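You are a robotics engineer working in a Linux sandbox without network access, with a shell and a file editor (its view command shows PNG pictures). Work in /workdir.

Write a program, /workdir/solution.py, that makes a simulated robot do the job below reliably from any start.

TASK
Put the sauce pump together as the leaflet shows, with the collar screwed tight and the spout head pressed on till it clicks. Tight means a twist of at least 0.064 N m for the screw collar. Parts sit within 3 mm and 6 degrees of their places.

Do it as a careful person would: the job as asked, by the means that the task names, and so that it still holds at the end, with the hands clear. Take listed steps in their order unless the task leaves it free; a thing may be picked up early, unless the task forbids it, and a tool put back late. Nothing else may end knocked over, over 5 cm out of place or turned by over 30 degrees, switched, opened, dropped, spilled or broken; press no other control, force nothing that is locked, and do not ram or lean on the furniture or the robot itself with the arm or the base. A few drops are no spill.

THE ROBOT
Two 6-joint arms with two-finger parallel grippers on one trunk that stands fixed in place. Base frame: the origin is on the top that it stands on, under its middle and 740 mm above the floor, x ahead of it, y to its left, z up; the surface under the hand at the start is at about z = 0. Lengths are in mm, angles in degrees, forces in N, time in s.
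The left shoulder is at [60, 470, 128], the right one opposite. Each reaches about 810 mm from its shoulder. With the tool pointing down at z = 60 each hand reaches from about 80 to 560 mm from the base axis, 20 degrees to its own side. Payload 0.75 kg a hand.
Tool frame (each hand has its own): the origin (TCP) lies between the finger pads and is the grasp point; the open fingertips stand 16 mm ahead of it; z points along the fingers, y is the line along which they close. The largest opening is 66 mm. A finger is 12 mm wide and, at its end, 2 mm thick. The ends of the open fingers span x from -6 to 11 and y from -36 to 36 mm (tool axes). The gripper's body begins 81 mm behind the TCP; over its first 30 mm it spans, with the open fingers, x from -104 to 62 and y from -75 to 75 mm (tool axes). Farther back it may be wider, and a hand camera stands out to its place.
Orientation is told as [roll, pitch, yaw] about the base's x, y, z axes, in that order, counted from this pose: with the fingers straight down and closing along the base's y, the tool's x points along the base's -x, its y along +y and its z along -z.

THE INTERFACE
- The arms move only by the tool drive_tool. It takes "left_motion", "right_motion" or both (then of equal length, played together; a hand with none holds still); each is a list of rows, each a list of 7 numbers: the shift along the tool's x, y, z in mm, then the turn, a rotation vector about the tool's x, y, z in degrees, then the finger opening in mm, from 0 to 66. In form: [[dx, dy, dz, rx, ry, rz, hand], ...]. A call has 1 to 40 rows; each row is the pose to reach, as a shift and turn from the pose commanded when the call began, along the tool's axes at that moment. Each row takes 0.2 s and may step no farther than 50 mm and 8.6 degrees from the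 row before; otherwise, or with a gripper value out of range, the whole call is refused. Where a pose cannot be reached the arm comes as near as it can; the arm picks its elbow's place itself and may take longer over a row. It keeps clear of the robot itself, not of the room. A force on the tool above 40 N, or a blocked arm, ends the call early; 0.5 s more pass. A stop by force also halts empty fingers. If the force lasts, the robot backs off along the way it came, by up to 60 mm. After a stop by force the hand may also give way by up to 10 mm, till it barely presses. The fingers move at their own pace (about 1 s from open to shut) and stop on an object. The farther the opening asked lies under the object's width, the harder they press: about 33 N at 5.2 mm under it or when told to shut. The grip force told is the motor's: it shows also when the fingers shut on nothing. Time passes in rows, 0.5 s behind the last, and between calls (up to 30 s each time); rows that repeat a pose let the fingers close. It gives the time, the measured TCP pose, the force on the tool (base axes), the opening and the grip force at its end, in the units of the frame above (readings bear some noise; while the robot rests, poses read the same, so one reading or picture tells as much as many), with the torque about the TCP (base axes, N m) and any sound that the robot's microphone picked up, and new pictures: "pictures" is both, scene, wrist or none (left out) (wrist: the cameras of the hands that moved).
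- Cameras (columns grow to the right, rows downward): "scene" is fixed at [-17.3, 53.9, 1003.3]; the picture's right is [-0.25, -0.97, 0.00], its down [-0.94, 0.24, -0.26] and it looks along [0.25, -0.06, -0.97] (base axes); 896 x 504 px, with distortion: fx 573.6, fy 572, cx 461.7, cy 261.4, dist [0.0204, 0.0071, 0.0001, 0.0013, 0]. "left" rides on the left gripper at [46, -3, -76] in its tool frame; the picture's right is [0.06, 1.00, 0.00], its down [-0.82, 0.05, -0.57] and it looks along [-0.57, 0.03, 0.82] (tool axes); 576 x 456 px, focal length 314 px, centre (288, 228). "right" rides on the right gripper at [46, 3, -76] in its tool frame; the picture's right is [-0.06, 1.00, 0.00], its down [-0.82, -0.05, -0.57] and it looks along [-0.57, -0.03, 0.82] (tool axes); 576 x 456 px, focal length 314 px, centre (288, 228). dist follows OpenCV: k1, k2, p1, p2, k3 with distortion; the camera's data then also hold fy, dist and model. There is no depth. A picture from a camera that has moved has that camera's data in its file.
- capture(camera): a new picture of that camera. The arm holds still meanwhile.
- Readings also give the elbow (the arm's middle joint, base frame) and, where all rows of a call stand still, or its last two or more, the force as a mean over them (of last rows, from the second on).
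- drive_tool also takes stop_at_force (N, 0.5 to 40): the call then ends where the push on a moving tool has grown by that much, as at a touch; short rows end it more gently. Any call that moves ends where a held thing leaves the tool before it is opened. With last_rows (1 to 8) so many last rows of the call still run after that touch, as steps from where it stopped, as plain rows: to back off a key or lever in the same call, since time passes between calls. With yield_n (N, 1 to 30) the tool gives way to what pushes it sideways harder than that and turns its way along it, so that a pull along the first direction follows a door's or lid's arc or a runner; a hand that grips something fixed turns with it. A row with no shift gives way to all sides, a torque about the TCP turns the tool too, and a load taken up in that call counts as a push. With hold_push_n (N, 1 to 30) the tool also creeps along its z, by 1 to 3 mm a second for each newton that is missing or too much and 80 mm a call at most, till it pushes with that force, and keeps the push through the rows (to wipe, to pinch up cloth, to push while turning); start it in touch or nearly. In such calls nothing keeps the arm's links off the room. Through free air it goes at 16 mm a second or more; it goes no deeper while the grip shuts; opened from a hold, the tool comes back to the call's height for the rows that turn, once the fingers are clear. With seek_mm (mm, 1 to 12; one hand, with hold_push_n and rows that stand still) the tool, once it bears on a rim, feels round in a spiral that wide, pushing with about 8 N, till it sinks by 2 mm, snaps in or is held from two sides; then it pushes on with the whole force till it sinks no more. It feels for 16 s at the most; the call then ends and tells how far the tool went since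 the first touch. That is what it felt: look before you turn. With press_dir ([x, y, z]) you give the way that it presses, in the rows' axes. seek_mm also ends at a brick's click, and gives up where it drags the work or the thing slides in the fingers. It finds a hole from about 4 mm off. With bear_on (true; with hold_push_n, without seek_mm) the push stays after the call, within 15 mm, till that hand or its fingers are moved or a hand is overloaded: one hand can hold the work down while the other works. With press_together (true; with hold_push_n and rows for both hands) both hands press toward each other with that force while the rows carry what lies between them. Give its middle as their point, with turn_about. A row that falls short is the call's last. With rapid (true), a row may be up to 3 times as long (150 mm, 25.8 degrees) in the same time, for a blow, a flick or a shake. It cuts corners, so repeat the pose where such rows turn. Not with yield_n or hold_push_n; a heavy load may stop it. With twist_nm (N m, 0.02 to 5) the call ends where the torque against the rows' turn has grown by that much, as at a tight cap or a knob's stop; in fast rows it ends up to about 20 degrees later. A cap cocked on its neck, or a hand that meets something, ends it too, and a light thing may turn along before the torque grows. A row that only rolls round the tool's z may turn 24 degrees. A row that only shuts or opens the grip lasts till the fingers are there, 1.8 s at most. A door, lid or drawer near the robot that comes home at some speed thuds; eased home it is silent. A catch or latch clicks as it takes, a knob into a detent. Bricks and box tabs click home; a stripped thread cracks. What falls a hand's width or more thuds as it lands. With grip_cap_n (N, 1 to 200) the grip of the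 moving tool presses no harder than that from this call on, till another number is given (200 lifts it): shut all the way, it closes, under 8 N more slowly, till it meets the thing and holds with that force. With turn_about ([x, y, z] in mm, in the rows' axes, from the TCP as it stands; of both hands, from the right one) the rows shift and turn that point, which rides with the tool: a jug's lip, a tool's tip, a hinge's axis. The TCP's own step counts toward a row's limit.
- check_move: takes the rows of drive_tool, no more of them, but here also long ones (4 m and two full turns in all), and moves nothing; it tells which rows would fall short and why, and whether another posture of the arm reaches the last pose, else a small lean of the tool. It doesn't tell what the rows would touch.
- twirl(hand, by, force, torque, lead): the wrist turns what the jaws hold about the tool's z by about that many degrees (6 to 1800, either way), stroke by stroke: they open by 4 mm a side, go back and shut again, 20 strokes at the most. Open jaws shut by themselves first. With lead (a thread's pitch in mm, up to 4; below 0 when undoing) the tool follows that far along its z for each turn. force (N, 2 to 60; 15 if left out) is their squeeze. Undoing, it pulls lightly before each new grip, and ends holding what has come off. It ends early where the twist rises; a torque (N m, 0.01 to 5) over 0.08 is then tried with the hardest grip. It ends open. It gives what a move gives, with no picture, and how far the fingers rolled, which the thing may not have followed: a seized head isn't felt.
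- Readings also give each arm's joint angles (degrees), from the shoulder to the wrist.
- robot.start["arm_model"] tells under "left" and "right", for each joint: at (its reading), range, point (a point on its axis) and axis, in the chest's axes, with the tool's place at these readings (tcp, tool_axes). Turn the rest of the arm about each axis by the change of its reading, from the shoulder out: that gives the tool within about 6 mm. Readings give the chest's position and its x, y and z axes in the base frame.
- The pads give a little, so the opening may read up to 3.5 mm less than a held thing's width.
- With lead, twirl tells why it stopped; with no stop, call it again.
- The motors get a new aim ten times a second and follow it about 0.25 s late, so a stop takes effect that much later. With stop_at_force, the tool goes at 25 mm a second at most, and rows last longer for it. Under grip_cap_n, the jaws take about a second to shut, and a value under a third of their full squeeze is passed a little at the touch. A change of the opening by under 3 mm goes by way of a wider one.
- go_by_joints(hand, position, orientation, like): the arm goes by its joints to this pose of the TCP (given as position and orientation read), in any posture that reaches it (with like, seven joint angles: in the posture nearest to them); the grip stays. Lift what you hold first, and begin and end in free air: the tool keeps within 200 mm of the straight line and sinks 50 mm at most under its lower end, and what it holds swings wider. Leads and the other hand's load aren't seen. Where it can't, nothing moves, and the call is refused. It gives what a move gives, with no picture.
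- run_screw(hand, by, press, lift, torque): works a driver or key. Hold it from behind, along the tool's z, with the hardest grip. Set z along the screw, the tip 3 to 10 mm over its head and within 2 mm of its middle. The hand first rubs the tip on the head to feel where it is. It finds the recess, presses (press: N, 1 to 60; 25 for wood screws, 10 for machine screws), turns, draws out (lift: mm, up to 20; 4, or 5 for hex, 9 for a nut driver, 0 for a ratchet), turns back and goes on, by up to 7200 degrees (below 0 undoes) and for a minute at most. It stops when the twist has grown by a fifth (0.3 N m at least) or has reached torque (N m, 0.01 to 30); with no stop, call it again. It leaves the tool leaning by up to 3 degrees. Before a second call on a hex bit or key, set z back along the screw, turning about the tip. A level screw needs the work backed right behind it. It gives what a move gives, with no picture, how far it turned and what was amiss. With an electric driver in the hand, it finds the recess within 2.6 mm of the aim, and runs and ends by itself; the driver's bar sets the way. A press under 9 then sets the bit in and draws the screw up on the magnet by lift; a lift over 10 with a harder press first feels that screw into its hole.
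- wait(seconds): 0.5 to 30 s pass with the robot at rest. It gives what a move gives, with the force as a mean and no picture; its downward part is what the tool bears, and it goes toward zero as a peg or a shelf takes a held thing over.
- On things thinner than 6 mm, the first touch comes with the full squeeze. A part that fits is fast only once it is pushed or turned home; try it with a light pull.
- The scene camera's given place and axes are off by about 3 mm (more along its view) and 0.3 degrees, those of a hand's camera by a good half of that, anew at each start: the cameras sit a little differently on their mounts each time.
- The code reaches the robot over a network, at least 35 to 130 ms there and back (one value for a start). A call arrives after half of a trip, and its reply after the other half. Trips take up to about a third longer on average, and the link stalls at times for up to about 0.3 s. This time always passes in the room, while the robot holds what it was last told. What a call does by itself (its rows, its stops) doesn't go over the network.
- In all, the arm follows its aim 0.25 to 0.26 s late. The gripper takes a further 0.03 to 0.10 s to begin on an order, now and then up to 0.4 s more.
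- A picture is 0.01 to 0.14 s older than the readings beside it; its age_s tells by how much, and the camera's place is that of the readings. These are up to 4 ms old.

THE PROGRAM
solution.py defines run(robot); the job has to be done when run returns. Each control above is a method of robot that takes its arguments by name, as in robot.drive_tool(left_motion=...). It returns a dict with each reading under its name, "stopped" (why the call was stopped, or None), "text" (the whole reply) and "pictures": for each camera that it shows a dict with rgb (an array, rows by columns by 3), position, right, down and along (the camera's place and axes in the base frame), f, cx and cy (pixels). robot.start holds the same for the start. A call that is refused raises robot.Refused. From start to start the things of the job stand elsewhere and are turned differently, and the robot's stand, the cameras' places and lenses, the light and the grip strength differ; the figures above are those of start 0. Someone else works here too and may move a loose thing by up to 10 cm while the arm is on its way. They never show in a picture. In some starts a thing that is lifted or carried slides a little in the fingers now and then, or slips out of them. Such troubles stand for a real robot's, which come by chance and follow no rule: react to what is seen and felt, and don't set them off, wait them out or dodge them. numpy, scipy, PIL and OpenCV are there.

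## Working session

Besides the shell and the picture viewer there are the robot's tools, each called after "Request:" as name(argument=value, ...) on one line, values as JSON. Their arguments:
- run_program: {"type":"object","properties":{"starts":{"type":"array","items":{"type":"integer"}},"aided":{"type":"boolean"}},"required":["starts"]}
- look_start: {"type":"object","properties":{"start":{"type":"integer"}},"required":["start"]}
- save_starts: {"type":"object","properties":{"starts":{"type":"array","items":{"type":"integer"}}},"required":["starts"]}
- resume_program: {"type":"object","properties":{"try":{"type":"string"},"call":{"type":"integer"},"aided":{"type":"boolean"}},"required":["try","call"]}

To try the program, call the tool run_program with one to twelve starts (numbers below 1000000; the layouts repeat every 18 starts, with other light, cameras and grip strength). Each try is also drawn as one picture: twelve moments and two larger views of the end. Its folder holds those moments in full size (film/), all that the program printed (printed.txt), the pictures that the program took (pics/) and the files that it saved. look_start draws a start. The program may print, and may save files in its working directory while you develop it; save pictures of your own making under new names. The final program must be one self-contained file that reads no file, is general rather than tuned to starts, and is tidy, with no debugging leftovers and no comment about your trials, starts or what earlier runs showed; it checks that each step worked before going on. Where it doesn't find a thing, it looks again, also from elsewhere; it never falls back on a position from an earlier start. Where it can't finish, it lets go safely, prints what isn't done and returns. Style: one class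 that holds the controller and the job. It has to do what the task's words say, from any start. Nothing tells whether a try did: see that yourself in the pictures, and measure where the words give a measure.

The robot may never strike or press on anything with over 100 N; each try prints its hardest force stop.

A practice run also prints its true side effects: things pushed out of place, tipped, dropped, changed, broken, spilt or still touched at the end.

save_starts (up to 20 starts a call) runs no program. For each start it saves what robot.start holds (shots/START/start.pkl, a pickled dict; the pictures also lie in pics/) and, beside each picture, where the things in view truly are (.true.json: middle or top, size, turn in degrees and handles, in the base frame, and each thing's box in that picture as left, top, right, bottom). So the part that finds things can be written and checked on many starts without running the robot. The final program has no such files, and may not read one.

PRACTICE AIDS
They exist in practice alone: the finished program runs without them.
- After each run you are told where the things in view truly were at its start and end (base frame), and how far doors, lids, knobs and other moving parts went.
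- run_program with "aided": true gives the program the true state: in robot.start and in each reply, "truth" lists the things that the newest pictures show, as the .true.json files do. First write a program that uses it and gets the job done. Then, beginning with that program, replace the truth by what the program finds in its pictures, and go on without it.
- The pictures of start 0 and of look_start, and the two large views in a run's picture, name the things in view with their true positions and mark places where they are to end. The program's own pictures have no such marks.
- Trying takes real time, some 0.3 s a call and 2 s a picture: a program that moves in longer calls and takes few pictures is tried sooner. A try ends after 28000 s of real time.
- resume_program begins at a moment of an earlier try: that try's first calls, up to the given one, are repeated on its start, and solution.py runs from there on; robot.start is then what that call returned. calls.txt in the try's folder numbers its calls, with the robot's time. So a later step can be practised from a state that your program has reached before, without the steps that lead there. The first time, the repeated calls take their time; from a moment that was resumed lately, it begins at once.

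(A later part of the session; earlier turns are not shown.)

```bash
cd /workdir && cat src/10_head.py src/20_arm.py src/30_shapes.py
```

```text
"""Puts the sauce pump together: lid, barrel, ball, spring, plunger, collar, spout head.

The arms' readings are some degrees off, so the program first calibrates both arms against the jar,
the lid and the trays.  Things are found by fitting their outlines to the edges in the pictures.
Poses are 4x4 matrices in the base frame, lengths are in mm and angles in degrees.
"""
from types import SimpleNamespace as Record

import cv2
import numpy as np
from scipy.spatial.transform import Rotation

# ---------------------------------------------------------------- poses

X, Y, Z = np.eye(3)
DOWN = np.diag([-1.0, 1.0, -1.0])


def rot(vector):
    return cv2.Rodrigues(np.radians(np.asarray(vector, float)))[0]


def rotvec(matrix):
    return Rotation.from_matrix(matrix[:3, :3]).as_rotvec(degrees=True)


def frame(place=(0, 0, 0), axes=np.eye(3)):
    pose = np.eye(4)
    pose[:3, :3], pose[:3, 3] = axes, place
    return pose


def upright(place, yaw=0.0):
    return frame(place, rot(Z * yaw))


def inverse(pose):
    return frame(-pose[:3, :3].T @ pose[:3, 3], pose[:3, :3].T)


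def carry(pose, points):
    return np.asarray(points, float) @ pose[:3, :3].T + pose[:3, 3]


def shifted(pose, by):
    return frame(pose[:3, 3] + by, pose[:3, :3])


def turned(pose, turns):
    """The pose turned about the vertical through its origin by each of these angles."""
    return [frame(pose[:3, 3], rot(Z * turn) @ pose[:3, :3]) for turn in turns]


def nudged(pose, step):
    """The pose turned about its own origin by step[:3] and shifted by step[3:], in base axes."""
    return frame(pose[:3, 3] + step[3:], rot(step[:3]) @ pose[:3, :3])


def step_between(first, second):
    return np.r_[rotvec(second[:3, :3] @ first[:3, :3].T), second[:3, 3] - first[:3, 3]]


def heading(vector):
    return np.degrees(np.arctan2(vector[1], vector[0]))


def yaw_of(pose):
    return heading(pose[:3, 0])


def tilt_of(pose):
    return np.degrees(np.arccos(np.clip(pose[2, 2], -1, 1)))


def wrap(angle, period=360.0):
    return (angle + period / 2) % period - period / 2


def length(vector):
    return np.linalg.norm(vector, axis=-1)


def unit(vector):
    return vector / (length(vector)[..., None] + 1e-12)


def pointing(yaw, pitch=0.0):
    """Tool axes with the camera looking toward yaw; a positive pitch makes it look more steeply down."""
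    return rot(Z * yaw) @ rot(Y * pitch) @ DOWN


# ---------------------------------------------------------------- the arms

SIDE = {"left": 1, "right": -1}
SHOULDER = {"left": np.array([60.0, 470.0, 128.0]), "right": np.array([60.0, -470.0, 128.0])}
UPPER_ARM, FOREARM, HAND = np.array([59.55, 0.0, 300.0]), 300.0, 199.7
MOUNT = {"left": frame([46.4, -2.9, -76.6], rot([-28.07, -26.45, 83.63])),
         "right": frame([46.5, 2.9, -76.2], rot([-26.87, -28.54, 90.22]))}
# An arm's errors: six joint zeros, three sags, the foot's tilt and shift, the camera's turn and shift.
ERROR_SPREAD = np.array([1, 1, 1, 2.5, 2.5, 2.5, .3, .3, .3, .4, .4, 4, 4, 5, .25, .25, .25, 1.5, 1.5, 1.5])
MOUNT_ERRORS = slice(14, 20)


def chain(hand, joints):
    """The tool's pose at these joint angles, and each joint's axis and a point on it."""
    spin = -SIDE[hand] * Z
    links = ((spin, SHOULDER[hand]), (Y, 0 * Z), (Y, UPPER_ARM), (spin, FOREARM * Z), (Y, 0 * Z), (spin, 0 * Z))
    axes, place, lines, points = np.eye(3), np.zeros(3), [], []
    for angle, (axis, link) in zip(joints, links):
        place = place + axes @ link
        lines.append(axes @ axis)
        points.append(place)
        axes = axes @ rot(axis * angle)
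    return frame(place + HAND * axes[:, 2], axes), np.array(lines), np.array(points)


def joints_for(hand, pose):
    """Joint angles that give this pose with the elbow up, or None if it is out of reach."""
    wrist = pose[:3, 3] - HAND * pose[:3, 2] - SHOULDER[hand]
    upper, crank = length(UPPER_ARM), np.arctan2(UPPER_ARM[0], UPPER_ARM[2])
    cosine = (wrist @ wrist - upper ** 2 - FOREARM ** 2) / (2 * upper * FOREARM)
    if abs(cosine) > 1:
        return None
    bend = np.arccos(cosine)
    lean = np.arctan2(length(wrist[:2]), wrist[2]) - np.arctan2(FOREARM * np.sin(bend), upper + FOREARM * cosine)
    swing, shoulder, elbow = heading(wrist), np.degrees(lean - crank), np.degrees(bend + crank)
    rest = (rot(Z * swing) @ rot(Y * (shoulder + elbow))).T @ pose[:3, :3]
    roll = wrap(heading(rest[:, 2]), 180)
    rest = rot(-Z * roll) @ rest
    pitch = np.degrees(np.arctan2(rest[0, 2], rest[2, 2]))
    side = -SIDE[hand]
    return np.array([side * swing, shoulder, elbow, side * roll, pitch, side * yaw_of(rot(-Y * pitch) @ rest)])


def joint_twists(lines, points, about):
    """Turn and shift of a point on the hand for one degree of each joint, as columns."""
    return np.hstack([lines, np.radians(np.cross(lines, about - points))]).T


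def gravity_torques(pose, lines, points):
    masses = ((1, .8, (points[1] + points[2]) / 2), (2, .8, .4 * points[2] + .6 * points[4]),
              (4, .9, carry(pose, [-15, 0, -130])))
    return np.array([sum(mass * 9.81e-3 * np.cross(Z, place - points[j]) @ lines[j]
                         for link, mass, place in masses if link >= j) for j in (1, 2, 4)])


def arm_error(hand, joints, errors):
    """The motion that takes the tool's pose as read to its true pose, and the twists of the arm's errors."""
    read, lines, points = chain(hand, joints)
    torques = gravity_torques(read, lines, points) - [5.0, 2.5, 0.0]
    bent = joints + errors[:6]
    bent[[1, 2, 4]] += errors[6:9] * torques
    true, lines, points = chain(hand, bent)
    foot = frame(SHOULDER[hand] + errors[11:14], rot([*errors[9:11], 0])) @ frame(-SHOULDER[hand])
    twists = joint_twists(lines, points, np.zeros(3))
    tilts = joint_twists(np.eye(3)[:2], SHOULDER[hand], np.zeros(3))
    return foot @ true @ inverse(read), np.hstack([twists, twists[:, [1, 2, 4]] * torques, tilts, np.eye(6)[:, 3:]])


# ---------------------------------------------------------------- shapes
# An edge is a row of eleven numbers: a point, the edge's direction, the change of colour that is expected
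# from its left to its right (zero for any change), its weight and a zero.  Outlines run counter-clockwise.
# A row that ends in a colour instead marks a point that shows that colour.

ANY, FROM_BRIGHT = np.zeros(3), np.full(3, -0.58)
FROM_DARK, FROM_GREEN, FROM_RED = -FROM_BRIGHT, np.array([1.4, -1.4, 0]), np.array([-.7, 1.1, .3])
RED, GREEN, GREY, PLAIN = 8, 9, 10, 11


def edges(points, directions, tone=ANY, weight=1.0):
    rows = np.zeros((len(points), 11))
    rows[:, :3], rows[:, 3:6], rows[:, 6:9], rows[:, 9] = points, directions, tone, weight
    return rows


def line(start, end, tone=ANY, weight=1.0, step=2.5):
    span = np.subtract(end, start)
    count = max(2, round(length(span) / step))
    return edges(start + np.outer(np.arange(count) + .5, span / count), unit(span), tone, weight)


def ring(radius, z, tone=ANY, weight=1.0):
    angles = np.linspace(0, 2 * np.pi, int(14 + 1.8 * radius), endpoint=False)
    outward = np.c_[np.cos(angles), np.sin(angles), 0 * angles]
    return edges(radius * outward + z * Z, np.cross(Z, outward), tone, weight)


def oblong(long, wide, z, corner=0.0, tone=ANY, weight=1.0, step=2.5):
    """The straight stretches of a level rectangle whose corners are rounded or cut."""
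    sides = []
    for turn, (out, along) in zip((0, 90, 180, 270), ((long, wide), (wide, long)) * 2):
        ends = np.array([[out / 2, corner - along / 2, z], [out / 2, along / 2 - corner, z]]) @ rot(Z * turn).T
        sides.append(line(*ends, tone, weight, step))
    return np.vstack(sides)


def posts(side, low, high, tone=ANY, weight=1.0):
    return np.vstack([line([x, y, low], [x, y, high], tone, weight)
                      for x in (-side / 2, side / 2) for y in (-side / 2, side / 2)])


def tinted(colour, weight, *lines):
    rows = np.vstack(lines)
    rows[:, 9:] = weight, colour
    return rows


def rod(radius, start, end, tone=ANY, weight=1.0):
    """A solid cylinder; a number for an end is a height on the z axis."""
    start, end = (Z * end if np.isscalar(end) else np.array(end, float) for end in (start, end))
    return Record(radius=radius, start=start, span=length(end - start), axis=unit(end - start), tone=tone,
                  weight=weight)


def block(long, wide, low, high):
    return np.array([[-long / 2, -wide / 2, low], [long / 2, wide / 2, high]])


def shape(*lines, rods=(), blocks=(), ball=0.0):
    return Record(edges=np.vstack([np.empty((0, 11)), *lines]), rods=rods, blocks=blocks, ball=ball)


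def outline(form, eye):
    """The edges of a shape, the limbs of its round parts and the horizon that a ball mirrors, as seen from eye."""
    rows = [form.edges.copy()]
    rows[0][(form.edges[:, 2] > eye[2]) & (form.edges[:, 5] == 0), 3:6] *= -1
    for part in form.rods:
        toward = eye - part.start
        toward = toward - part.axis * (toward @ part.axis)
        if part.weight and length(toward) > 1.3 * part.radius:
            cosine, toward = part.radius / length(toward), unit(toward)
            for side in (1, -1):
                out = toward * cosine + side * np.cross(part.axis, toward) * np.sqrt(1 - cosine ** 2)
                ends = part.start + part.radius * out + np.outer([.5, part.span - .5], part.axis)
                rows.append(line(*ends[::side], part.tone, part.weight))
    if form.ball:
        toward = eye - form.ball * Z
        sine = form.ball / length(toward)
        first = unit(np.cross(toward, [.1, .2, 1.0]))
        axes = np.array([first, np.cross(unit(toward), first), unit(toward)])
        limb = ring(form.ball * np.sqrt(1 - sine ** 2), form.ball * sine)
        rows.append(edges(limb[:, :3] @ axes + form.ball * Z, limb[:, 3:6] @ axes, weight=.7))
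        level = ring(1.0, 0.0)
        rows.append(edges(form.ball * (unit(unit(toward) + level[:, :3]) + Z), level[:, 3:6]))
    return np.vstack(rows)


def hidden(form, points, eye, slack=0.25):
    """Which of the points the shape's solid parts hide from eye."""
    ray, result = eye - points + 1e-9, np.zeros(len(points), bool)
    for low, high in form.blocks:
        first, second = (low + slack - points) / ray, (high - slack - points) / ray
        result |= np.minimum(first, second).max(1).clip(0) < np.maximum(first, second).min(1).clip(None, 1)
    for part in form.rods:
        height, climb = (points - part.start) @ part.axis, ray @ part.axis + 1e-9
        first, second = (slack - height) / climb, (part.span - slack - height) / climb
        enter, leave = np.minimum(first, second).clip(0), np.maximum(first, second).clip(None, 1)
        aside, drift = points - part.start - np.outer(height, part.axis), ray - np.outer(climb, part.axis)
        nearest = np.clip(-(aside * drift).sum(1) / ((drift * drift).sum(1) + 1e-9), enter, leave)
        result |= (enter < leave) & (length(aside + drift * nearest[:, None]) < part.radius - slack)
    return result


def clearance(form, points):
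    """How far each of the points lies from the shape's solid parts."""
    gaps = [length(np.maximum(low - points, points - high).clip(0)) for low, high in form.blocks]
    for part in form.rods:
        height = (points - part.start) @ part.axis
        aside = length(points - part.start - height[..., None] * part.axis) - part.radius
        gaps.append(np.hypot(aside.clip(0), np.maximum(-height, height - part.span).clip(0)))
    if form.ball:
        gaps.append(length(points - form.ball * Z) - form.ball)
    return np.min(gaps, 0)


def walls(long, wide, height, thick):
    return ([block(thick, wide, 0, height) + X * side * (long - thick) / 2 for side in (1, -1)]
            + [block(long, thick, 0, height) + Y * side * (wide - thick) / 2 for side in (1, -1)])


TRAY = shape(oblong(170.3, 260.4, 9.5, 15, FROM_GREEN, step=6), oblong(170.3, 260.4, 0, 15, FROM_GREEN, .3, 6),
             tinted(GREEN, 2, oblong(150, 240, 5, step=25), oblong(70, 160, 5, step=25)),
             blocks=walls(170, 260, 9.5, 5),
             rods=[rod(11, [44 * side, 73 * side, 0], [44 * side, 73 * side, 14], weight=0) for side in (1, -1)])
SHAPES = {
    "lid tray": TRAY,
    "parts tray": TRAY,
    "leaflet": shape(oblong(297, 420, 2, step=8), tinted(GREY, 1, oblong(285, 408, 2, step=16)),
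                     blocks=[block(297, 420, 0, 2)]),
    "stand": shape(blocks=[np.array([[-300, -32, 0], [32, 32, 600]])],
                   rods=[rod(50, 0, 70)] + [rod(radius, place * [1, 1, 0], place * [1, 1, 0] + height * Z)
                                            for place in SHOULDER.values() for radius, height in ((102, 22), (58, 175))]),
    "jar": shape(oblong(189.4, 109.2, 85.3, 14, FROM_BRIGHT, step=5), oblong(186.2, 106, 85.3, 12, FROM_DARK, step=5),
                 tinted(GREY, 1, oblong(150, 70, 85, step=15)), blocks=[block(188, 108, 0, 84)]),
    "label": shape(tinted(RED, 1, *(line([x, -55, 34], [x, -55, 57]) for x in range(-42, 43, 7)))),
    "lid": shape(oblong(196.8, 116.6, 11.8, 2, step=6), oblong(49.7, 49.7, 29.6, 1),
                 oblong(37.6, 37.6, 29.6, 1, weight=.4), oblong(49.7, 49.7, 11.8, 1, FROM_DARK),
                 posts(49.7, 11.8, 29.6), tinted(GREY, 2, oblong(175, 95, 12, step=15)),
                 blocks=[block(180, 100, 0, 9.8), block(196, 116, 9.8, 11.8), block(49.7, 49.7, 11.8, 29.6)]),
    "barrel": shape(ring(14.45, 102.3, FROM_DARK), ring(24.05, 86.4), ring(24, 83.6, weight=.5),
                    ring(15.8, 0, weight=.5),
                    rods=[rod(16, 0, 83.6), rod(24, 83.6, 86.4), rod(15.7, 86.4, 102.3, weight=.4)]),
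    "square": shape(oblong(35, 35, 68.5, 2.3, step=1.5),
                    *(line([x, y, 68.5], [x, y, 83], step=1.5) for one in (-17.5, 17.5) for other in (-15.2, 15.2)
                      for x, y in ((one, other), (other, one))),
                    rods=[rod(24, 83.6, 86.4, weight=0), rod(16, 0, 68.5, weight=0)],
                    blocks=[block(35, 30.4, 68.5, 84), block(30.4, 35, 68.5, 84)]),
    "ball": shape(tinted(GREY, .8, ring(1.5, 13)), tinted(PLAIN, .3, ring(15, 6)), ball=8.0),
    "spring": shape(ring(12.1, 35.2), ring(9.85, 35, FROM_DARK, .4), ring(12.1, 1.2, weight=1.5),
                    tinted(GREY, .5, ring(5, 34.5)), rods=[rod(12.3, 0, 35, weight=.5)]),
    "plunger": shape(ring(12.85, 13.8), ring(12.35, 0, weight=.5), ring(4.8, 86.4),
                     tinted(GREY, 1, line(4 * Z, 82 * Z)),
                     rods=[rod(12.7, 0, 13.8), rod(5.95, 13.8, 84.5)]),
    "collar": shape(ring(21.3, 16.5, FROM_DARK), ring(21.3, 1, FROM_DARK), ring(7.5, 16.5), ring(16.5, 1),
                    tinted(GREY, 1, ring(14, 9)),
                    rods=[rod(21.3, 1, 16.5, FROM_DARK)]),
    "head": shape(ring(14.1, 34, weight=.3), ring(17, 30.3, FROM_RED), ring(16.85, 18.3, FROM_RED),
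                  ring(12.65, .5, FROM_RED), ring(6.3, .5, FROM_DARK),
                  tinted(RED, 2, ring(11, 24), ring(7, 9), line([17, 0, 23.5], [60, 0, 23.5])),
                  rods=[rod(16.85, 18.3, 30.3, FROM_RED), rod(12.65, .5, 18.3, FROM_RED), rod(14, 29, 33, weight=0),
                        rod(3.9, [17, 0, 23.5], [60.5, 0, 23.5], FROM_RED),
                        rod(3.9, [62.7, 0, 21.5], [68, 0, 11], FROM_RED)]),
}
```

```bash
cd /workdir && cat src/40_vision.py
```

```text
# ---------------------------------------------------------------- pictures

# One finger at no opening, in tool axes: tip, tip, root, carriage, carriage, back.
FINGER = np.array([[8.83, 0, 16.05], [-1.5, 0, 16.1], [-28.15, 7.1, -60], [-2, 70, -70], [21, 48, -38], [21, 24, -37],
                   [15.85, 22.45, -25]])


def project(view, points):
    """Columns and rows of points in a view, and their depths."""
    local = (points - view.camera[:3, 3]) @ view.camera[:3, :3]
    return local[..., :2] / np.maximum(local[..., 2:], 1.0) * view.focal + view.centre, local[..., 2]


def sample(image, places, method=cv2.INTER_LINEAR):
    """The image's values at a two-dimensional array of places."""
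    return cv2.remap(image, places.astype(np.float32), None, method)


def make_view(name, picture, read, joints, gap):
    """A picture without distortion, with the part of it that the fingers leave free."""
    rgb, centre = np.asarray(picture["rgb"], np.uint8), np.array([picture["cx"], picture["cy"]]) - .5
    view = Record(name=name, focal=picture["f"], centre=centre, read=read, joints=joints, gap=gap, maps=None,
                  jitter=np.zeros(6), fingers=None)
    free = np.full(rgb.shape[:2], 255, np.uint8)
    if name == "scene":
        lens = [np.array([[view.focal, 0, centre[0]], [0, fy, centre[1]], [0, 0, 1]])
                for fy in (picture.get("fy", view.focal), view.focal)]
        rgb, free = (cv2.undistort(image, lens[0], np.asarray(picture.get("dist", np.zeros(5)), float), None, lens[1])
                     for image in (rgb, free))
        axes = Rotation.from_matrix(np.array([picture[key] for key in ("right", "down", "along")]).T).as_matrix()
        view.given = frame(picture["position"], axes)
    else:
        view.camera = MOUNT[name]
        fingers = [(FINGER + Y * gap / 2) * [1, side, 1] for side in (1, -1)]
        for corners in fingers:
            cv2.fillPoly(free, [project(view, corners)[0].round().astype(np.int32)], 0)
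        view.fingers = shape(*(line(*np.array(ends)[::side], FROM_DARK, step=1.5)
                               for side, (tip, heel, root, *_, back) in zip((1, -1), fingers)
                               for ends in ((tip, heel), (heel, .6 * heel + .4 * root), (.6 * tip + .4 * back, tip))))
    view.rgb = rgb
    view.free = cv2.erode(free, np.ones((5, 5) if name == "scene" else (15, 15), np.uint8), borderValue=255) > 250
    view.free[:2] = view.free[-2:] = view.free[:, :2] = view.free[:, -2:] = False
    return view


def in_sight(view, places):
    columns, rows = (np.clip(places[..., k] + .5, 0, view.free.shape[1 - k] - 1).astype(int) for k in (0, 1))
    return view.free[rows, columns]


def set_camera(view, errors):
    """Works out where the tools and the camera truly were when the picture was taken."""
    view.tools, view.twists = {}, {}
    for hand in SIDE:
        motion, view.twists[hand] = arm_error(hand, view.joints[hand], errors[hand])
        view.tools[hand] = motion @ view.read[hand]
    if view.name == "scene":
        view.camera = nudged(view.given, errors["scene"])
    else:
        view.camera = view.tools[view.name] @ nudged(MOUNT[view.name], errors[view.name][MOUNT_ERRORS])
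    view.camera = nudged(view.camera, view.jitter)


def place_in(view, body):
    """A body's pose in the base frame; that of a held body is kept in its hand's frame."""
    return view.tools[body.hand] @ body.pose if body.hand else body.pose


def seen_edges(view, body, others=(), pose=None):
    """A body's edges in the base frame that nothing known hides, with their places and normals in the picture."""
    pose, eye = place_in(view, body) if pose is None else pose, view.camera[:3, 3]
    near_eye = carry(inverse(pose), eye)
    rows = outline(body.shape, near_eye)
    rows = rows[(rows[:, 10] > 0) | ~hidden(body.shape, rows[:, :3], near_eye)]
    rows[:, :3], rows[:, 3:6] = carry(pose, rows[:, :3]), rows[:, 3:6] @ pose[:3, :3].T
    for other in others:
        if other is not body and len(rows):
            back = inverse(place_in(view, other))
            rows = rows[~hidden(other.shape, carry(back, rows[:, :3]), carry(back, eye))]
    places, depths = project(view, rows[:, :3])
    along = project(view, rows[:, :3] + rows[:, 3:6])[0] - places
    rows[:, 9] *= np.minimum(1.0, length(along) * 1.2) * (depths > 20)
    return rows, places, unit(along)[:, ::-1] * [-1, 1]


def edge_profiles(view, body, others, reach):
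    """The edges in the picture across each of a body's own, and how these move with a twist of the body."""
    rows, places, normals = seen_edges(view, body, others)
    if body.shape is not view.fingers:
        keep = in_sight(view, places) & (rows[:, 9] > 0) & (rows[:, 10] == 0)
        rows, places, normals = rows[keep], places[keep], normals[keep]
    if len(rows) < 4:
        return None
    offsets = np.arange(-reach - 2, reach + 3)
    across = places[:, None] + normals[:, None] * offsets[:, None]
    aside = normals[:, None, ::-1] * [1, -1]
    left, middle, right = (sample(view.rgb, across + aside * step, cv2.INTER_CUBIC).astype(np.float32)
                           for step in (-1.2, 0, 1.2))
    colours = (left + middle + right) / 3
    change, crossing = colours[:, 2:] - colours[:, :-2], length(right - left)[:, 1:-1]
    tones = rows[:, None, 6:9]
    contrast = np.where(tones.any(2), (change * tones).sum(2), length(change))
    before, peak, after = contrast[:, :-2], contrast[:, 1:-1], contrast[:, 2:]
    found = offsets[2:-2] + ((after - before) / (2 * np.maximum(2 * peak - before - after, 1e-3))).clip(-.5, .5)
    clear = (peak - .5 * crossing[:, 1:-1]).clip(0) / (colours[:, 2:-2].mean(2) + 60)
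    strength = clear ** 2 / (clear ** 2 + .12 ** 2) * (peak > before) * (peak >= after)
    if body.shape is not view.fingers:
        strength *= in_sight(view, across[:, 2:-2])
    depth = (rows[:, :3] - view.camera[:3, 3]) @ view.camera[:3, 2]
    slope = np.c_[normals * view.focal, -((places - view.centre) * normals).sum(1)] / depth[:, None]
    slope = slope @ view.camera[:3, :3].T
    return Record(found=found, strength=strength, weight=rows[:, 9], places=places, normals=normals,
                  slopes=np.c_[np.radians(np.cross(rows[:, :3], slope)), slope])


def pull(profile, moved, width):
    """How far each edge is drawn by the picture's edges within about width pixels, and how surely."""
    gaps = profile.found - moved[:, None]
    shares = profile.strength / (1 + (gaps / width) ** 2) ** 2
    total = shares.sum(1)
    return (shares * gaps).sum(1) / (total + 1e-9), profile.weight * total / (total + .3)


def twists_about(origin, axes):
    """Twists about the base's origin for turns about these axes through origin and shifts along them."""
    return np.hstack([joint_twists(axes.T, origin, np.zeros(3)), np.vstack([np.zeros((3, 3)), axes])])


def adjust(views, bodies, others, errors, widths, calibrate=False):
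    """Moves the bodies, and if asked the errors of arms and cameras, till the outlines lie on the pictures' edges.

    Each body is held to its guess by its spread.  Each picture's camera may be a little off by itself.
    """
    spreads = [body.spread for body in bodies] + [JITTER] * len(views)
    names = list(errors) if calibrate else []
    spreads += [SCENE_SPREAD if name == "scene" else ERROR_SPREAD for name in names]
    ends = np.cumsum([0] + [len(spread) for spread in spreads])
    slots = [slice(*ends[k:k + 2]) for k in range(len(spreads))]
    view_slots, error_slots = slots[len(bodies):], dict(zip(names, slots[len(bodies) + len(views):]))
    prior = np.concatenate(spreads) ** -2.0
    for width in widths:
        terms = []
        for view, view_slot in zip(views, view_slots):
            eye = view.camera[:3, 3]
            fingers = [Record(shape=view.fingers, hand=view.name, pose=np.eye(4))] * (calibrate and bool(view.fingers))
            for body, slot in zip(bodies + fingers, slots[:len(bodies)] + [None]):
                profile = edge_profiles(view, body, others if slot else (), int(2.5 * width + 2))
                if profile is None:
                    continue
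                links = np.zeros((6, ends[-1]))
                links[:, view_slot] = -twists_about(eye, np.eye(3)) * (body.hand != view.name)
                if slot:
                    axes = view.tools[body.hand][:3, :3] if body.hand else np.eye(3)
                    links[:, slot] = twists_about(place_in(view, body)[:3, 3], axes)
                if calibrate and view.name == "scene":
                    links[:, error_slots["scene"]] = -twists_about(eye, np.eye(3))
                elif calibrate:
                    mount = twists_about(eye, view.tools[view.name][:3, :3])
                    links[:, error_slots[view.name]] = -np.c_[view.twists[view.name] * (not body.hand), mount]
                used = links.any(0).nonzero()[0]
                terms.append((profile, used, profile.slopes @ links[:, used], body))
        strayed = np.concatenate([step_between(body.guess, body.pose) for body in bodies]
                                 + [view.jitter for view in views] + [errors[name] for name in names])
        step = np.zeros(ends[-1])
        for _ in range(4):
            stiffness, force = np.diag(prior), -prior * (strayed + step)
            for profile, used, slopes, _body in terms:
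                gaps, sureness = pull(profile, slopes @ step[used], width)
                weights = sureness * min(1.0, 60 / profile.weight.sum()) / max(width, 1.0) ** 2 * 2
                stiffness[np.ix_(used, used)] += slopes.T @ (slopes * weights[:, None])
                force[used] += slopes.T @ (weights * gaps)
            step += 1.4 * np.linalg.solve(stiffness, force)
        for body, slot in zip(bodies, slots):
            body.pose = nudged(body.pose, step[slot])
        for name in names:
            errors[name] = errors[name] + step[error_slots[name]]
        for view, slot in zip(views, view_slots):
            view.jitter = view.jitter + step[slot]
            set_camera(view, errors)
    doubt = np.sqrt(np.diag(np.linalg.inv(stiffness)))
    for body, slot in zip(bodies, slots):
        mine = [(pull(profile, slopes @ step[used], 1.0)[1].sum(), profile.weight.sum())
                for profile, used, slopes, owner in terms if owner is body]
        matched, body.seen = np.sum(mine, 0) if mine else (0.0, 0.0)
        body.match, body.doubt = matched / (body.seen + 3), doubt[slot]


def colour_maps(image):
    """How surely each pixel is red, green, grey (against the wood's tint), and as plain as table or tray."""
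    r, g, b = np.moveaxis(image + 5, 2, 0)
    wood = (r > 1.08 * g) & (r < 1.4 * g) & (g > 1.12 * b) & (g > 90)
    bluer = b / r - (np.median((b / r)[wood]) if wood.sum() > 2000 else .66)
    red, green, grey = np.clip([(r / g - 1.35) / .3, np.minimum(.92 - r / g, .94 - b / g) / .06,
                                np.minimum(r / g - .84, bluer - .04) / .06], 0, 1)
    return [red, green, grey, 1 - np.maximum(red, grey)]


def edge_maps(view):
    """For eight directions, how clear an edge of that direction lies near each pixel; then the colour maps."""
    if view.maps is None:
        image = cv2.GaussianBlur(view.rgb.astype(np.float32), (0, 0), .7)
        right, down = (cv2.Sobel(image, cv2.CV_32F, *order, scale=.25) for order in ((1, 0), (0, 1)))
        xx, xy, yy = ((first * second).sum(2) for first, second in ((right, right), (right, down), (down, down)))
        power = (xx + yy) / (cv2.blur(image.mean(2), (5, 5)) + 60) ** 2
        clear, double = power / (power + .15 ** 2) * view.free, np.arctan2(2 * xy, xx - yy)
        maps = [clear * np.cos(double - k * np.pi / 4).clip(0) for k in range(8)]
        maps = [cv2.GaussianBlur(cv2.dilate(one.astype(np.float32), np.ones((2, 2))), (0, 0), .8) for one in maps]
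        view.maps = (255 * np.array(maps + colour_maps(image)) * view.free).astype(np.uint8)
    return view.maps


def sweep(view, rows, normals, origin, steps):
    """For each small step of these edges about origin, the weight that finds an edge and the weight in sight."""
    if not len(rows):
        return np.zeros((2, len(steps)))
    local, arm = carry(inverse(view.camera), rows[:, :3]), rows[:, :3] - origin
    moves = np.concatenate([np.radians(np.cross(np.eye(3)[:, None], arm)), np.eye(3)[:, None] + 0 * arm])
    moves = np.moveaxis(moves @ view.camera[:3, :3], 2, 0).astype(np.float32)
    x, y, z = steps.astype(np.float32) @ moves + local.T[:, None].astype(np.float32)
    scale, (height, width) = view.focal / np.maximum(z, 1), view.free.shape
    pixels = ((y * scale + view.centre[1] + .5).clip(0, height - 1).astype(np.int32) * width
              + (x * scale + view.centre[0] + .5).clip(0, width - 1).astype(np.int32))
    bins = np.round(np.arctan2(normals[:, 1], normals[:, 0]) / np.pi * 8).astype(np.int32) % 8
    bins = np.maximum(bins, rows[:, 10].astype(np.int32))
    weight = rows[:, 9].astype(np.float32)
    return np.array([edge_maps(view).take(pixels + bins * height * width) @ weight / 255,
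                     view.free.take(pixels) @ weight])


def grid(*ranges):
    """All steps within the six half ranges, each given with its spacing as a pair, or as 0."""
    axes = [np.arange(-(one[0] // one[1]), one[0] // one[1] + 1) * one[1] if one else [0.0] for one in ranges]
    return np.stack(np.meshgrid(*axes, indexing="ij"), -1).reshape(-1, 6)


def search(views, body, others, steps, stride=1):
    """Moves the body by the step that lays it best on the pictures; gives a score for that."""
    found, seen = total = np.zeros((2, len(steps)))
    for view in views:
        origin, axes = place_in(view, body)[:3, 3], view.tools[body.hand][:3, :3] if body.hand else np.eye(3)
        place, depth = project(view, origin)
        if depth > 20 and (abs(place - view.centre) < view.centre + 100 * view.focal / depth).all():
            rows, _, normals = seen_edges(view, body, others)
            moves = (steps.reshape(-1, 3) @ axes.T).reshape(-1, 6)
            total += stride * sweep(view, rows[::stride], normals[::stride], origin, moves)
    scores = (found - .3 * seen) / np.sqrt(seen + 30)
    body.pose = nudged(body.pose, steps[scores.argmax()])
    return scores.max()


def search_from(poses, views, body, others, steps, stride=1):
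    """Searches from each of these poses and leaves the body where it lies best; gives the score there."""
    tries = []
    for pose in poses:
        body.pose = pose
        tries.append((search(views, body, others, steps, stride), body.pose))
    score, body.pose = max(tries, key=lambda one: one[0])
    return score


def colours_seen(views, body, others):
    """For each colour, the weight of a body's marked points that show it, and the weight of those in sight."""
    total = np.full((4, 2), .1)
    for view in views:
        rows, _, normals = seen_edges(view, body, others)
        for colour in set(rows[:, 10]) - {0}:
            chosen = rows[:, 10] == colour
            total[int(colour) - RED] += sweep(view, rows[chosen], normals[chosen], 0, np.zeros((1, 6)))[:, 0]
    return total.T


def shades(view, pose, height, *radii):
    """The picture's brightness round circles about a pose's axis, one row for each."""
    points = np.multiply.outer(radii, ring(8, 0)[:, :3] / 8) + height * Z
    return sample(view.rgb, project(view, carry(pose, points))[0]).mean(2)


def shows_inside(view, barrel, name):
    """Whether a picture down the barrel shows the ball's glint, or the spring's top coil round its dark core."""
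    wall, flange, core = (np.median(shades(view, barrel, *circles)) for circles in ((100, 12), (86, 20), (63, 5, 6, 7)))
    glint = np.percentile(shades(view, barrel, 16, 1, 2, 3, 4, 5), 96)
    coil = np.median(shades(view, barrel, 63, 9, 10, 11, 12, 13).max(0))
    if name == "ball":
        return glint > 1.6 * wall
    return coil > max(3 * core, .6 * glint) and wall < .8 * max(flange, coil)


def best_turn(view, bodies, others):
    """The turn of the camera that lays these bodies best on its picture, and the weight of edges then found."""
    rows, places, normals = (np.concatenate(one) for one in zip(*(seen_edges(view, body, others) for body in bodies)))
    near = (rows[:, 9] > .4) & (rows[:, 10] == 0) & (abs(places - view.centre) < view.centre + 40).all(1)
    steps = grid((7, .5), (7, .5), (6, 1.5), 0, 0, 0)
    steps[:, :3] = steps[:, :3] @ view.camera[:3, :3].T
    found, seen = sweep(view, rows[near], normals[near], view.camera[:3, 3], steps)
    best = np.argmax(found - .15 * seen)
    return -steps[best], found[best]


def rough_errors(views, bodies, others):
    """A first estimate of an arm's errors, from how far each of its pictures looks aside."""
    slopes, offsets = [], []
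    for view in views:
        turn, found = best_turn(view, bodies, others)
        if found > 25:
            eye, axes = view.camera[:3, 3], view.camera[:3, :3]
            twists = np.c_[view.twists[view.name], twists_about(eye, np.eye(3)) @ turn]
            ahead = np.radians(np.cross(twists[:3].T, eye + 250 * axes[:, 2])).T + twists[3:]
            seen = np.vstack([3 * axes[:, 2] @ twists[:3], axes[:, :2].T @ ahead])
            slopes.append(seen[:, :-1])
            offsets.append(seen[:, -1])
    errors, weights = np.zeros(len(ERROR_SPREAD)), np.ones(len(slopes))
    for _ in range(10 * bool(slopes)):
        stiffness = np.einsum("n,nij,nik->jk", weights, slopes, slopes) + np.diag(9 / ERROR_SPREAD[:14] ** 2)
        errors[:14] = np.linalg.solve(stiffness, np.einsum("n,nij,ni->j", weights, slopes, offsets))
        weights = 1 / (1 + (length(np.array(slopes) @ errors[:14] - offsets) / 5) ** 2)
    return errors


JITTER = np.array([.08, .08, .08, .4, .4, .4])
SCENE_SPREAD = np.array([.3, .3, .3, 3, 3, 4])
```

```bash
cd /workdir && sed -n 1,250p src/50_job.py
```

```text
# ---------------------------------------------------------------- the hands and the job's measures

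# What the joints' commands must lead by: always, and in the direction in which they move.
SAG = np.array([0, -.95, -.4, 0, -.12, 0])
FRICTION = np.array([.2, .65, .45, .25, .25, .15])
GIVE = np.array([0, .0126, .0126, 0, .0126, 0])  # degrees for each newton, at a lever of one mm a degree
RUN_UP = np.array([.6, -.9, -.7, .7, .8, .7])
LOWEST_JOINTS, HIGHEST_JOINTS = np.array([-165, -90, 22, -100, 8, -168]), np.array([165, 66, 160, 100, 120, 168])
ELBOW_OVERHANG = 50.0
PARK = {hand: frame([300, 440 * side, 260], pointing(0)) for hand, side in SIDE.items()}
OTHER = {"left": "right", "right": "left"}
OPEN = 66.0

# The hand as balls in tool axes (x, y, z, radius); a finger's y counts from its inner face.
FINGER_BALLS = np.array([[0, 1, 14.5, 1.6], [7.3, 1, 14.5, 1.6], [-1, 3.5, 7, 3.5], [7, 3.5, 7, 3.5], [-3, 6, -2, 5],
                         [7, 6, -2, 5], [-7, 11, -14, 8], [8, 11, -14, 8], [-12, 15, -30, 11], [11, 15, -30, 11],
                         [-15, 19, -48, 14], [14, 19, -48, 14], [0, 20, -68, 16]])
PALM_BALLS = np.array([[0, y, -88, 22] for y in range(-60, 61, 24)] + [[50, 0, -82, 15], [32, 0, -84, 10]]
                      + [[x, y, z, 22] for x, z in ((-92, -116), (-65, -125)) for y in (-12, 12)]
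                      + [[0, 0, z, 42] for z in (-125, -165, -205)])
PINCH = np.array([3.6, 0, 9.0])

# Where a part may be pinched: height on its axis, width there, the tool's leans from that axis and its turns about it.
# The earlier ways are the better ones.
ROUND, ASLANT = range(0, 360, 15), range(45, 121, 15)
PINCHES = {"lid": [(21.5, 49.6, (0, 10, 20), (0, 90, 180, 270))],
           "barrel": [(97, 31, (0, 12, 25), ROUND), (50, 32, ASLANT, ROUND)],
           "ball": [(9.5, 16, (0, 15, 30, 45), ROUND)],
           "spring": [(21.5, 24.6, (0, 12, 25), ROUND), (29, 24.6, (0, 12, 25), ROUND), (21, 24.6, ASLANT, ROUND)],
           "plunger": [(68, 11.6, (0, 12, 25), ROUND), (40, 11.6, ASLANT, ROUND)],
           "collar": [(10, 42, (0, 15, 30), ROUND), (12, 42, (45,), ROUND), (7, 42, (90, 150, 165, 180), ROUND)],
           "head": [(23, 33.7, (0, 12, 25), [turn for turn in ROUND if abs(wrap(turn, 180)) <= 45]),
                    (24, 33.7, (45,), (0, 180)), (8, 25.3, range(105, 181, 15), ROUND)]}

# The parts in the leaflet's order: what each goes on, the height of its foot on that, and its turns that fit;
# then, counted from that seat, the heights at which it passes a rim and at which it is let go or pressed.
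ANY_TURN = range(0, 360, 30)
FITS = {"lid": Record(base="jar", seat=77, turns=(0, 180), rims=(8,), release=0, lean=10),
        "barrel": Record(base="lid", seat=-53, turns=(0, 90, 180, 270), rims=(82, 16), release=0, lean=12),
        "ball": Record(base="barrel", seat=4, turns=ANY_TURN, rims=(98,), release=100, lean=30),
        "spring": Record(base="barrel", seat=28, turns=ANY_TURN, rims=(74, 66), release=63, lean=12),
        "plunger": Record(base="barrel", seat=64, turns=ANY_TURN, rims=(38,), release=0, lean=12),
        "collar": Record(base="plunger", seat=25, turns=ANY_TURN, rims=(61, 12.5), release=6, lean=0),
        "head": Record(base="plunger", seat=71.3, turns=(-90,), rims=(15,), release=6, lean=12)}
# How a part may have come to rest other than upright: its axis' tilt and its roll about that axis.
TUMBLES = {"barrel": [(84.5, 0)], "spring": [(90, 0)], "plunger": [(95.5, 0)], "collar": [(180, 0), (90, 0)],
           "head": [(180, 0), (78, 80), (78, -80)]}
LARGE, SMALL = ("lid", "lid tray", "parts tray", "jar"), ("collar", "head", "barrel", "plunger", "spring", "ball")
TABLE, WHOLE_TABLE = np.array([[-70, -440], [550, 440]]), np.array([[-130, -620], [610, 620]])
BEHIND_TABLE = np.array([[420, -250], [720, 350]])
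LEAST_MATCH, SURE_MATCH, ATTEMPTS = .33, .42, 7
# Where the left hand looks to see its half of the table, and from which turn and pitch.
SURVEY = ((270, 300, 20, 25), (270, 300, -70, 5), (130, 240, -50, 20), (60, 150, 0, 15), (250, 110, -70, 15),
          (270, 100, 20, -5), (300, 60, -10, 30), (300, 130, 100, 10), (420, 220, 30, 10))
OUTSKIRTS = ((480, 330, 0, 10), (300, 500, -40, 5), (300, 500, 40, 5), (0, 180, 0, 0))
FLOORS = {"lid tray": ((83, 128), 4.0), "parts tray": ((83, 128), 4.0), "lid": ((98, 58), 11.8)}
SPRING_FLATS, THREAD_PITCH, TURNING_HEIGHT = 10, 3.0, 22.0
# N m as read, once or as the mean of two readings: the collar's twist, the wrist's own friction and a margin.
TIGHT_TWIST, TIGHT_MEAN_TWIST = .17, .125
# The shifts with which a part is tried, one after the other, and the turns that ease it past its last rim.
HOPS = [radius * rot(Z * turn) @ X for radius, turns in ((0, (0, 0)), (1.3, (180, 0)), (2.5, (180, 0)), (1.3, (90, 270)),
                                                         (2.3, (120, 300, 240, 60))) for turn in turns]
WIGGLES = {"barrel": (2.5, 5, 7.5, 10, 5, 0, -2.5, -5, -7.5, -10, -5, 0), "collar": (20, -20, 20, -20, 0)}
SWIVELS = {"head": range(0, 360, 4), "lid": range(-30, 31, 3)}
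HELD = (.7, 1, 1, .7, .4, .7)
DROPPED = ("ball", "spring")


def within_limits(joints):
    """Whether the arm can take these joint angles with its elbow still over the table."""
    if joints is None or (joints < LOWEST_JOINTS).any() or (joints > HIGHEST_JOINTS).any():
        return False
    swing, shoulder = np.radians(joints[:2])
    return (UPPER_ARM[0] * np.cos(shoulder) + UPPER_ARM[2] * np.sin(shoulder)) * np.sin(swing) > -ELBOW_OVERHANG


def looking_at(point, yaw, pitch, distance):
    """The tool's pose from which the hand's camera sees the point between the fingertips."""
    axes = pointing(yaw, pitch)
    return frame(point - axes @ (np.array([46, 0, -76]) + distance * unit(np.array([-.5, 0, .87]))), axes)


def hand_balls(gap):
    finger = FINGER_BALLS + [0, gap / 2, 0, 0]
    return np.vstack([np.stack([finger, finger * [1, -1, 1, 1]], 1).reshape(-1, 4), PALM_BALLS])


def hand_bottom(pose):
    balls = hand_balls(OPEN)
    return (carry(pose, balls[:, :3])[:, 2] - balls[:, 3]).min()


def hand_room(pose, gap):
    """The middles of the hand's balls and the room that each needs; the bulky parts get more."""
    balls = hand_balls(gap)
    return carry(pose, balls[:, :3]), balls[:, 3] + (-balls[:, 2] / 12).clip(0, 6)


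def extremes(form, pose):
    """The lowest and the highest point of a shape in this pose."""
    heights = [carry(pose, form.ball * Z)[2] + side * form.ball for side in (1, -1)] * bool(form.ball)
    for low, high in form.blocks:
        reach = abs(pose[2, :3]) @ (high - low) / 2
        heights += [carry(pose, (low + high) / 2)[2] + side * reach for side in (1, -1)]
    for part in form.rods:
        reach = part.radius * np.sqrt(max(0.0, 1 - (pose[2, :3] @ part.axis) ** 2))
        heights += [carry(pose, part.start + part.axis * along)[2] + side * reach
                    for along in (0, part.span) for side in (1, -1)]
    return min(heights), max(heights)


def resting(name, tilt=0, roll=0, turns=(0,)):
    """Poses in which a thing rests on the table with its middle over the origin."""
    pose = frame(axes=rot(Y * tilt) @ rot(Z * roll)) @ frame(-Z * np.mean(extremes(SHAPES[name], frame())))
    return [upright(-Z * extremes(SHAPES[name], pose)[0], turn) @ pose for turn in turns]


def rests(name, fallen):
    """The poses with which to scan the table for a thing, and those to try at the likeliest places."""
    if name not in SMALL:
        every = resting(name, -61, 0, range(-30, 30, 2)) if name == "leaflet" else resting(name, 0, 0, range(0, 180, 3))
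        every = [shifted(pose, 4 * Z * (name == "lid")) for pose in every]
        return every[::2], every
    first = [frame(), frame(7 * Z)] if name == "ball" else [frame()]
    every = resting(name, turns=range(0, 360, 10)) if name == "head" else list(first)
    for tilt, roll in TUMBLES.get(name, ()):
        if fallen or tilt == 180:
            poses = resting(name, tilt, roll, range(0, 360, 10) if name == "head" or tilt < 180 else (0,))
            first, every = first + poses[::2] * (tilt < 180), every + poses
    return first, every


def leanings(name):
    """Poses of every orientation in which a thing may have come to lean on something."""
    tilts = range(8, 45, 9) if name == "lid" else range(15, 170, 15)
    rolls = {"lid": range(0, 180, 6), "head": range(0, 360, 20)}.get(name, (0,))
    return [pose for tilt in tilts for roll in rolls
            for pose in resting(name, tilt, roll, np.arange(0, 360, tilts.step / np.sin(np.radians(tilt))))]


def pinches(name, most_lean):
    """Ways to hold a part: the tool's pose in the part's frame, the width, and a cost."""
    for rank, (height, width, leans, turns) in enumerate(PINCHES[name]):
        for lean in sorted({side * one for one in leans for side in (1, -1) if one <= most_lean}):
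            for turn in turns:
                yield frame(height * Z, pointing(turn, lean)) @ frame(-PINCH), width, 2 * rank + abs(lean) / 8


def room_between(first, first_gap, second, second_gap):
    """The least room between two hands in these poses."""
    centres, margins = zip(hand_room(first, first_gap), hand_room(second, second_gap))
    return (length(centres[0][:, None] - centres[1]) - margins[0][:, None] - margins[1]).min()


def backed(pose, distance):
    return shifted(pose, -distance * pose[:3, 2])


def middle_of(body):
    return carry(body.pose, Z * np.mean(extremes(body.shape, frame())))


def top_of(body):
    return carry(body.pose, Z * extremes(body.shape, frame())[1])


def around(place, reach):
    return place[:2] + np.array([[-reach], [reach]])


def spread_of(body, height=1.0):
    """How far a thing at rest may be from its guess: turns, then shifts."""
    tilt = .1 if abs(body.pose[2, 2]) > .999 else 3
    return tilt, tilt, 3, 5, 5, height


def body_of(name, pose, spread=(.1, .1, 3, 5, 5, .3)):
    return Record(name=name, shape=SHAPES[name], pose=pose, guess=pose, spread=np.array(spread, float), hand=None,
                  match=0.0, seen=0.0, lost=False)


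class PumpJob:
    """The controller and the job.  A step that goes wrong raises RuntimeError, and is then begun anew."""

    def __init__(self, robot):
        self.robot = robot
        self.errors = {"left": 0 * ERROR_SPREAD, "right": 0 * ERROR_SPREAD, "scene": 0 * SCENE_SPREAD}
        self.things, self.fixtures, self.built = {}, {"stand": body_of("stand", frame())}, ["jar"]
        self.failed_grasps, self.vain_places = [], []
        self.heard, self.setbacks, self.upset, self.fitter, self.tight = "", 0, False, "left", False
        self.note(robot.start)
        self.command = dict(self.read)
        self.goal = dict(self.joints)
        self.way = {hand: np.zeros(6) for hand in SIDE}
        self.trim = {hand: np.zeros(6) for hand in SIDE}
        self.opening = {hand: OPEN for hand in SIDE}

    # ------------------------------------------------------------ readings and pictures

    def note(self, reply):
        self.reply = reply
        self.heard += str(reply.get("heard") or "")
        self.read = {hand: frame(reply[hand + "_position"], Rotation.from_euler(
            "xyz", reply[hand + "_orientation"], degrees=True).as_matrix() @ DOWN) for hand in SIDE}
        self.joints = {hand: np.array(reply[hand + "_joint angles"], float)[[0, 1, 3, 4, 5, 6]] for hand in SIDE}
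        return reply

    def tool(self, hand):
        return arm_error(hand, self.joints[hand], self.errors[hand])[0] @ self.read[hand]

    def gap(self, hand):
        return self.reply[hand + "_finger_gap"]

    def look(self, camera):
        if camera in SIDE:
            reply, gap = self.drive(camera, self.leading(camera, [self.goal[camera]]), "wrist"), self.gap(camera)
        else:
            reply, gap = self.robot.capture(camera=camera), None
        view = make_view(camera, reply["pictures"][camera], self.read, self.joints, gap)
        set_camera(view, self.errors)
        return view

    def held(self, hand):
        return next((body for body in self.things.values() if body.hand == hand), None)

    def world_pose(self, body):
        return self.tool(body.hand) @ body.pose if body.hand else body.pose

    def solids(self):
        return [body for body in self.things.values() if body.shape is not TRAY and not body.lost]

    # ------------------------------------------------------------ moving

    def joints_to(self, hand, pose):
        """The readings at which the tool truly has this pose, or None if the arm can't take it."""
        joints = joints_for(hand, shifted(pose, -25 * unit(pose[:3, 3] - SHOULDER[hand])))
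        for _ in range(3):
            if joints is not None:
                joints = joints_for(hand, inverse(arm_error(hand, joints, self.errors[hand])[0]) @ pose)
        return joints if within_limits(joints) else None

    def reach(self, hand, pose):
        joints = self.joints_to(hand, pose)
        if joints is None:
            raise RuntimeError("a pose was out of reach")
        return joints

    def restart_from_readings(self, hand):
        self.command[hand], self.goal[hand], self.way[hand] = self.read[hand], self.joints[hand], np.zeros(6)
```

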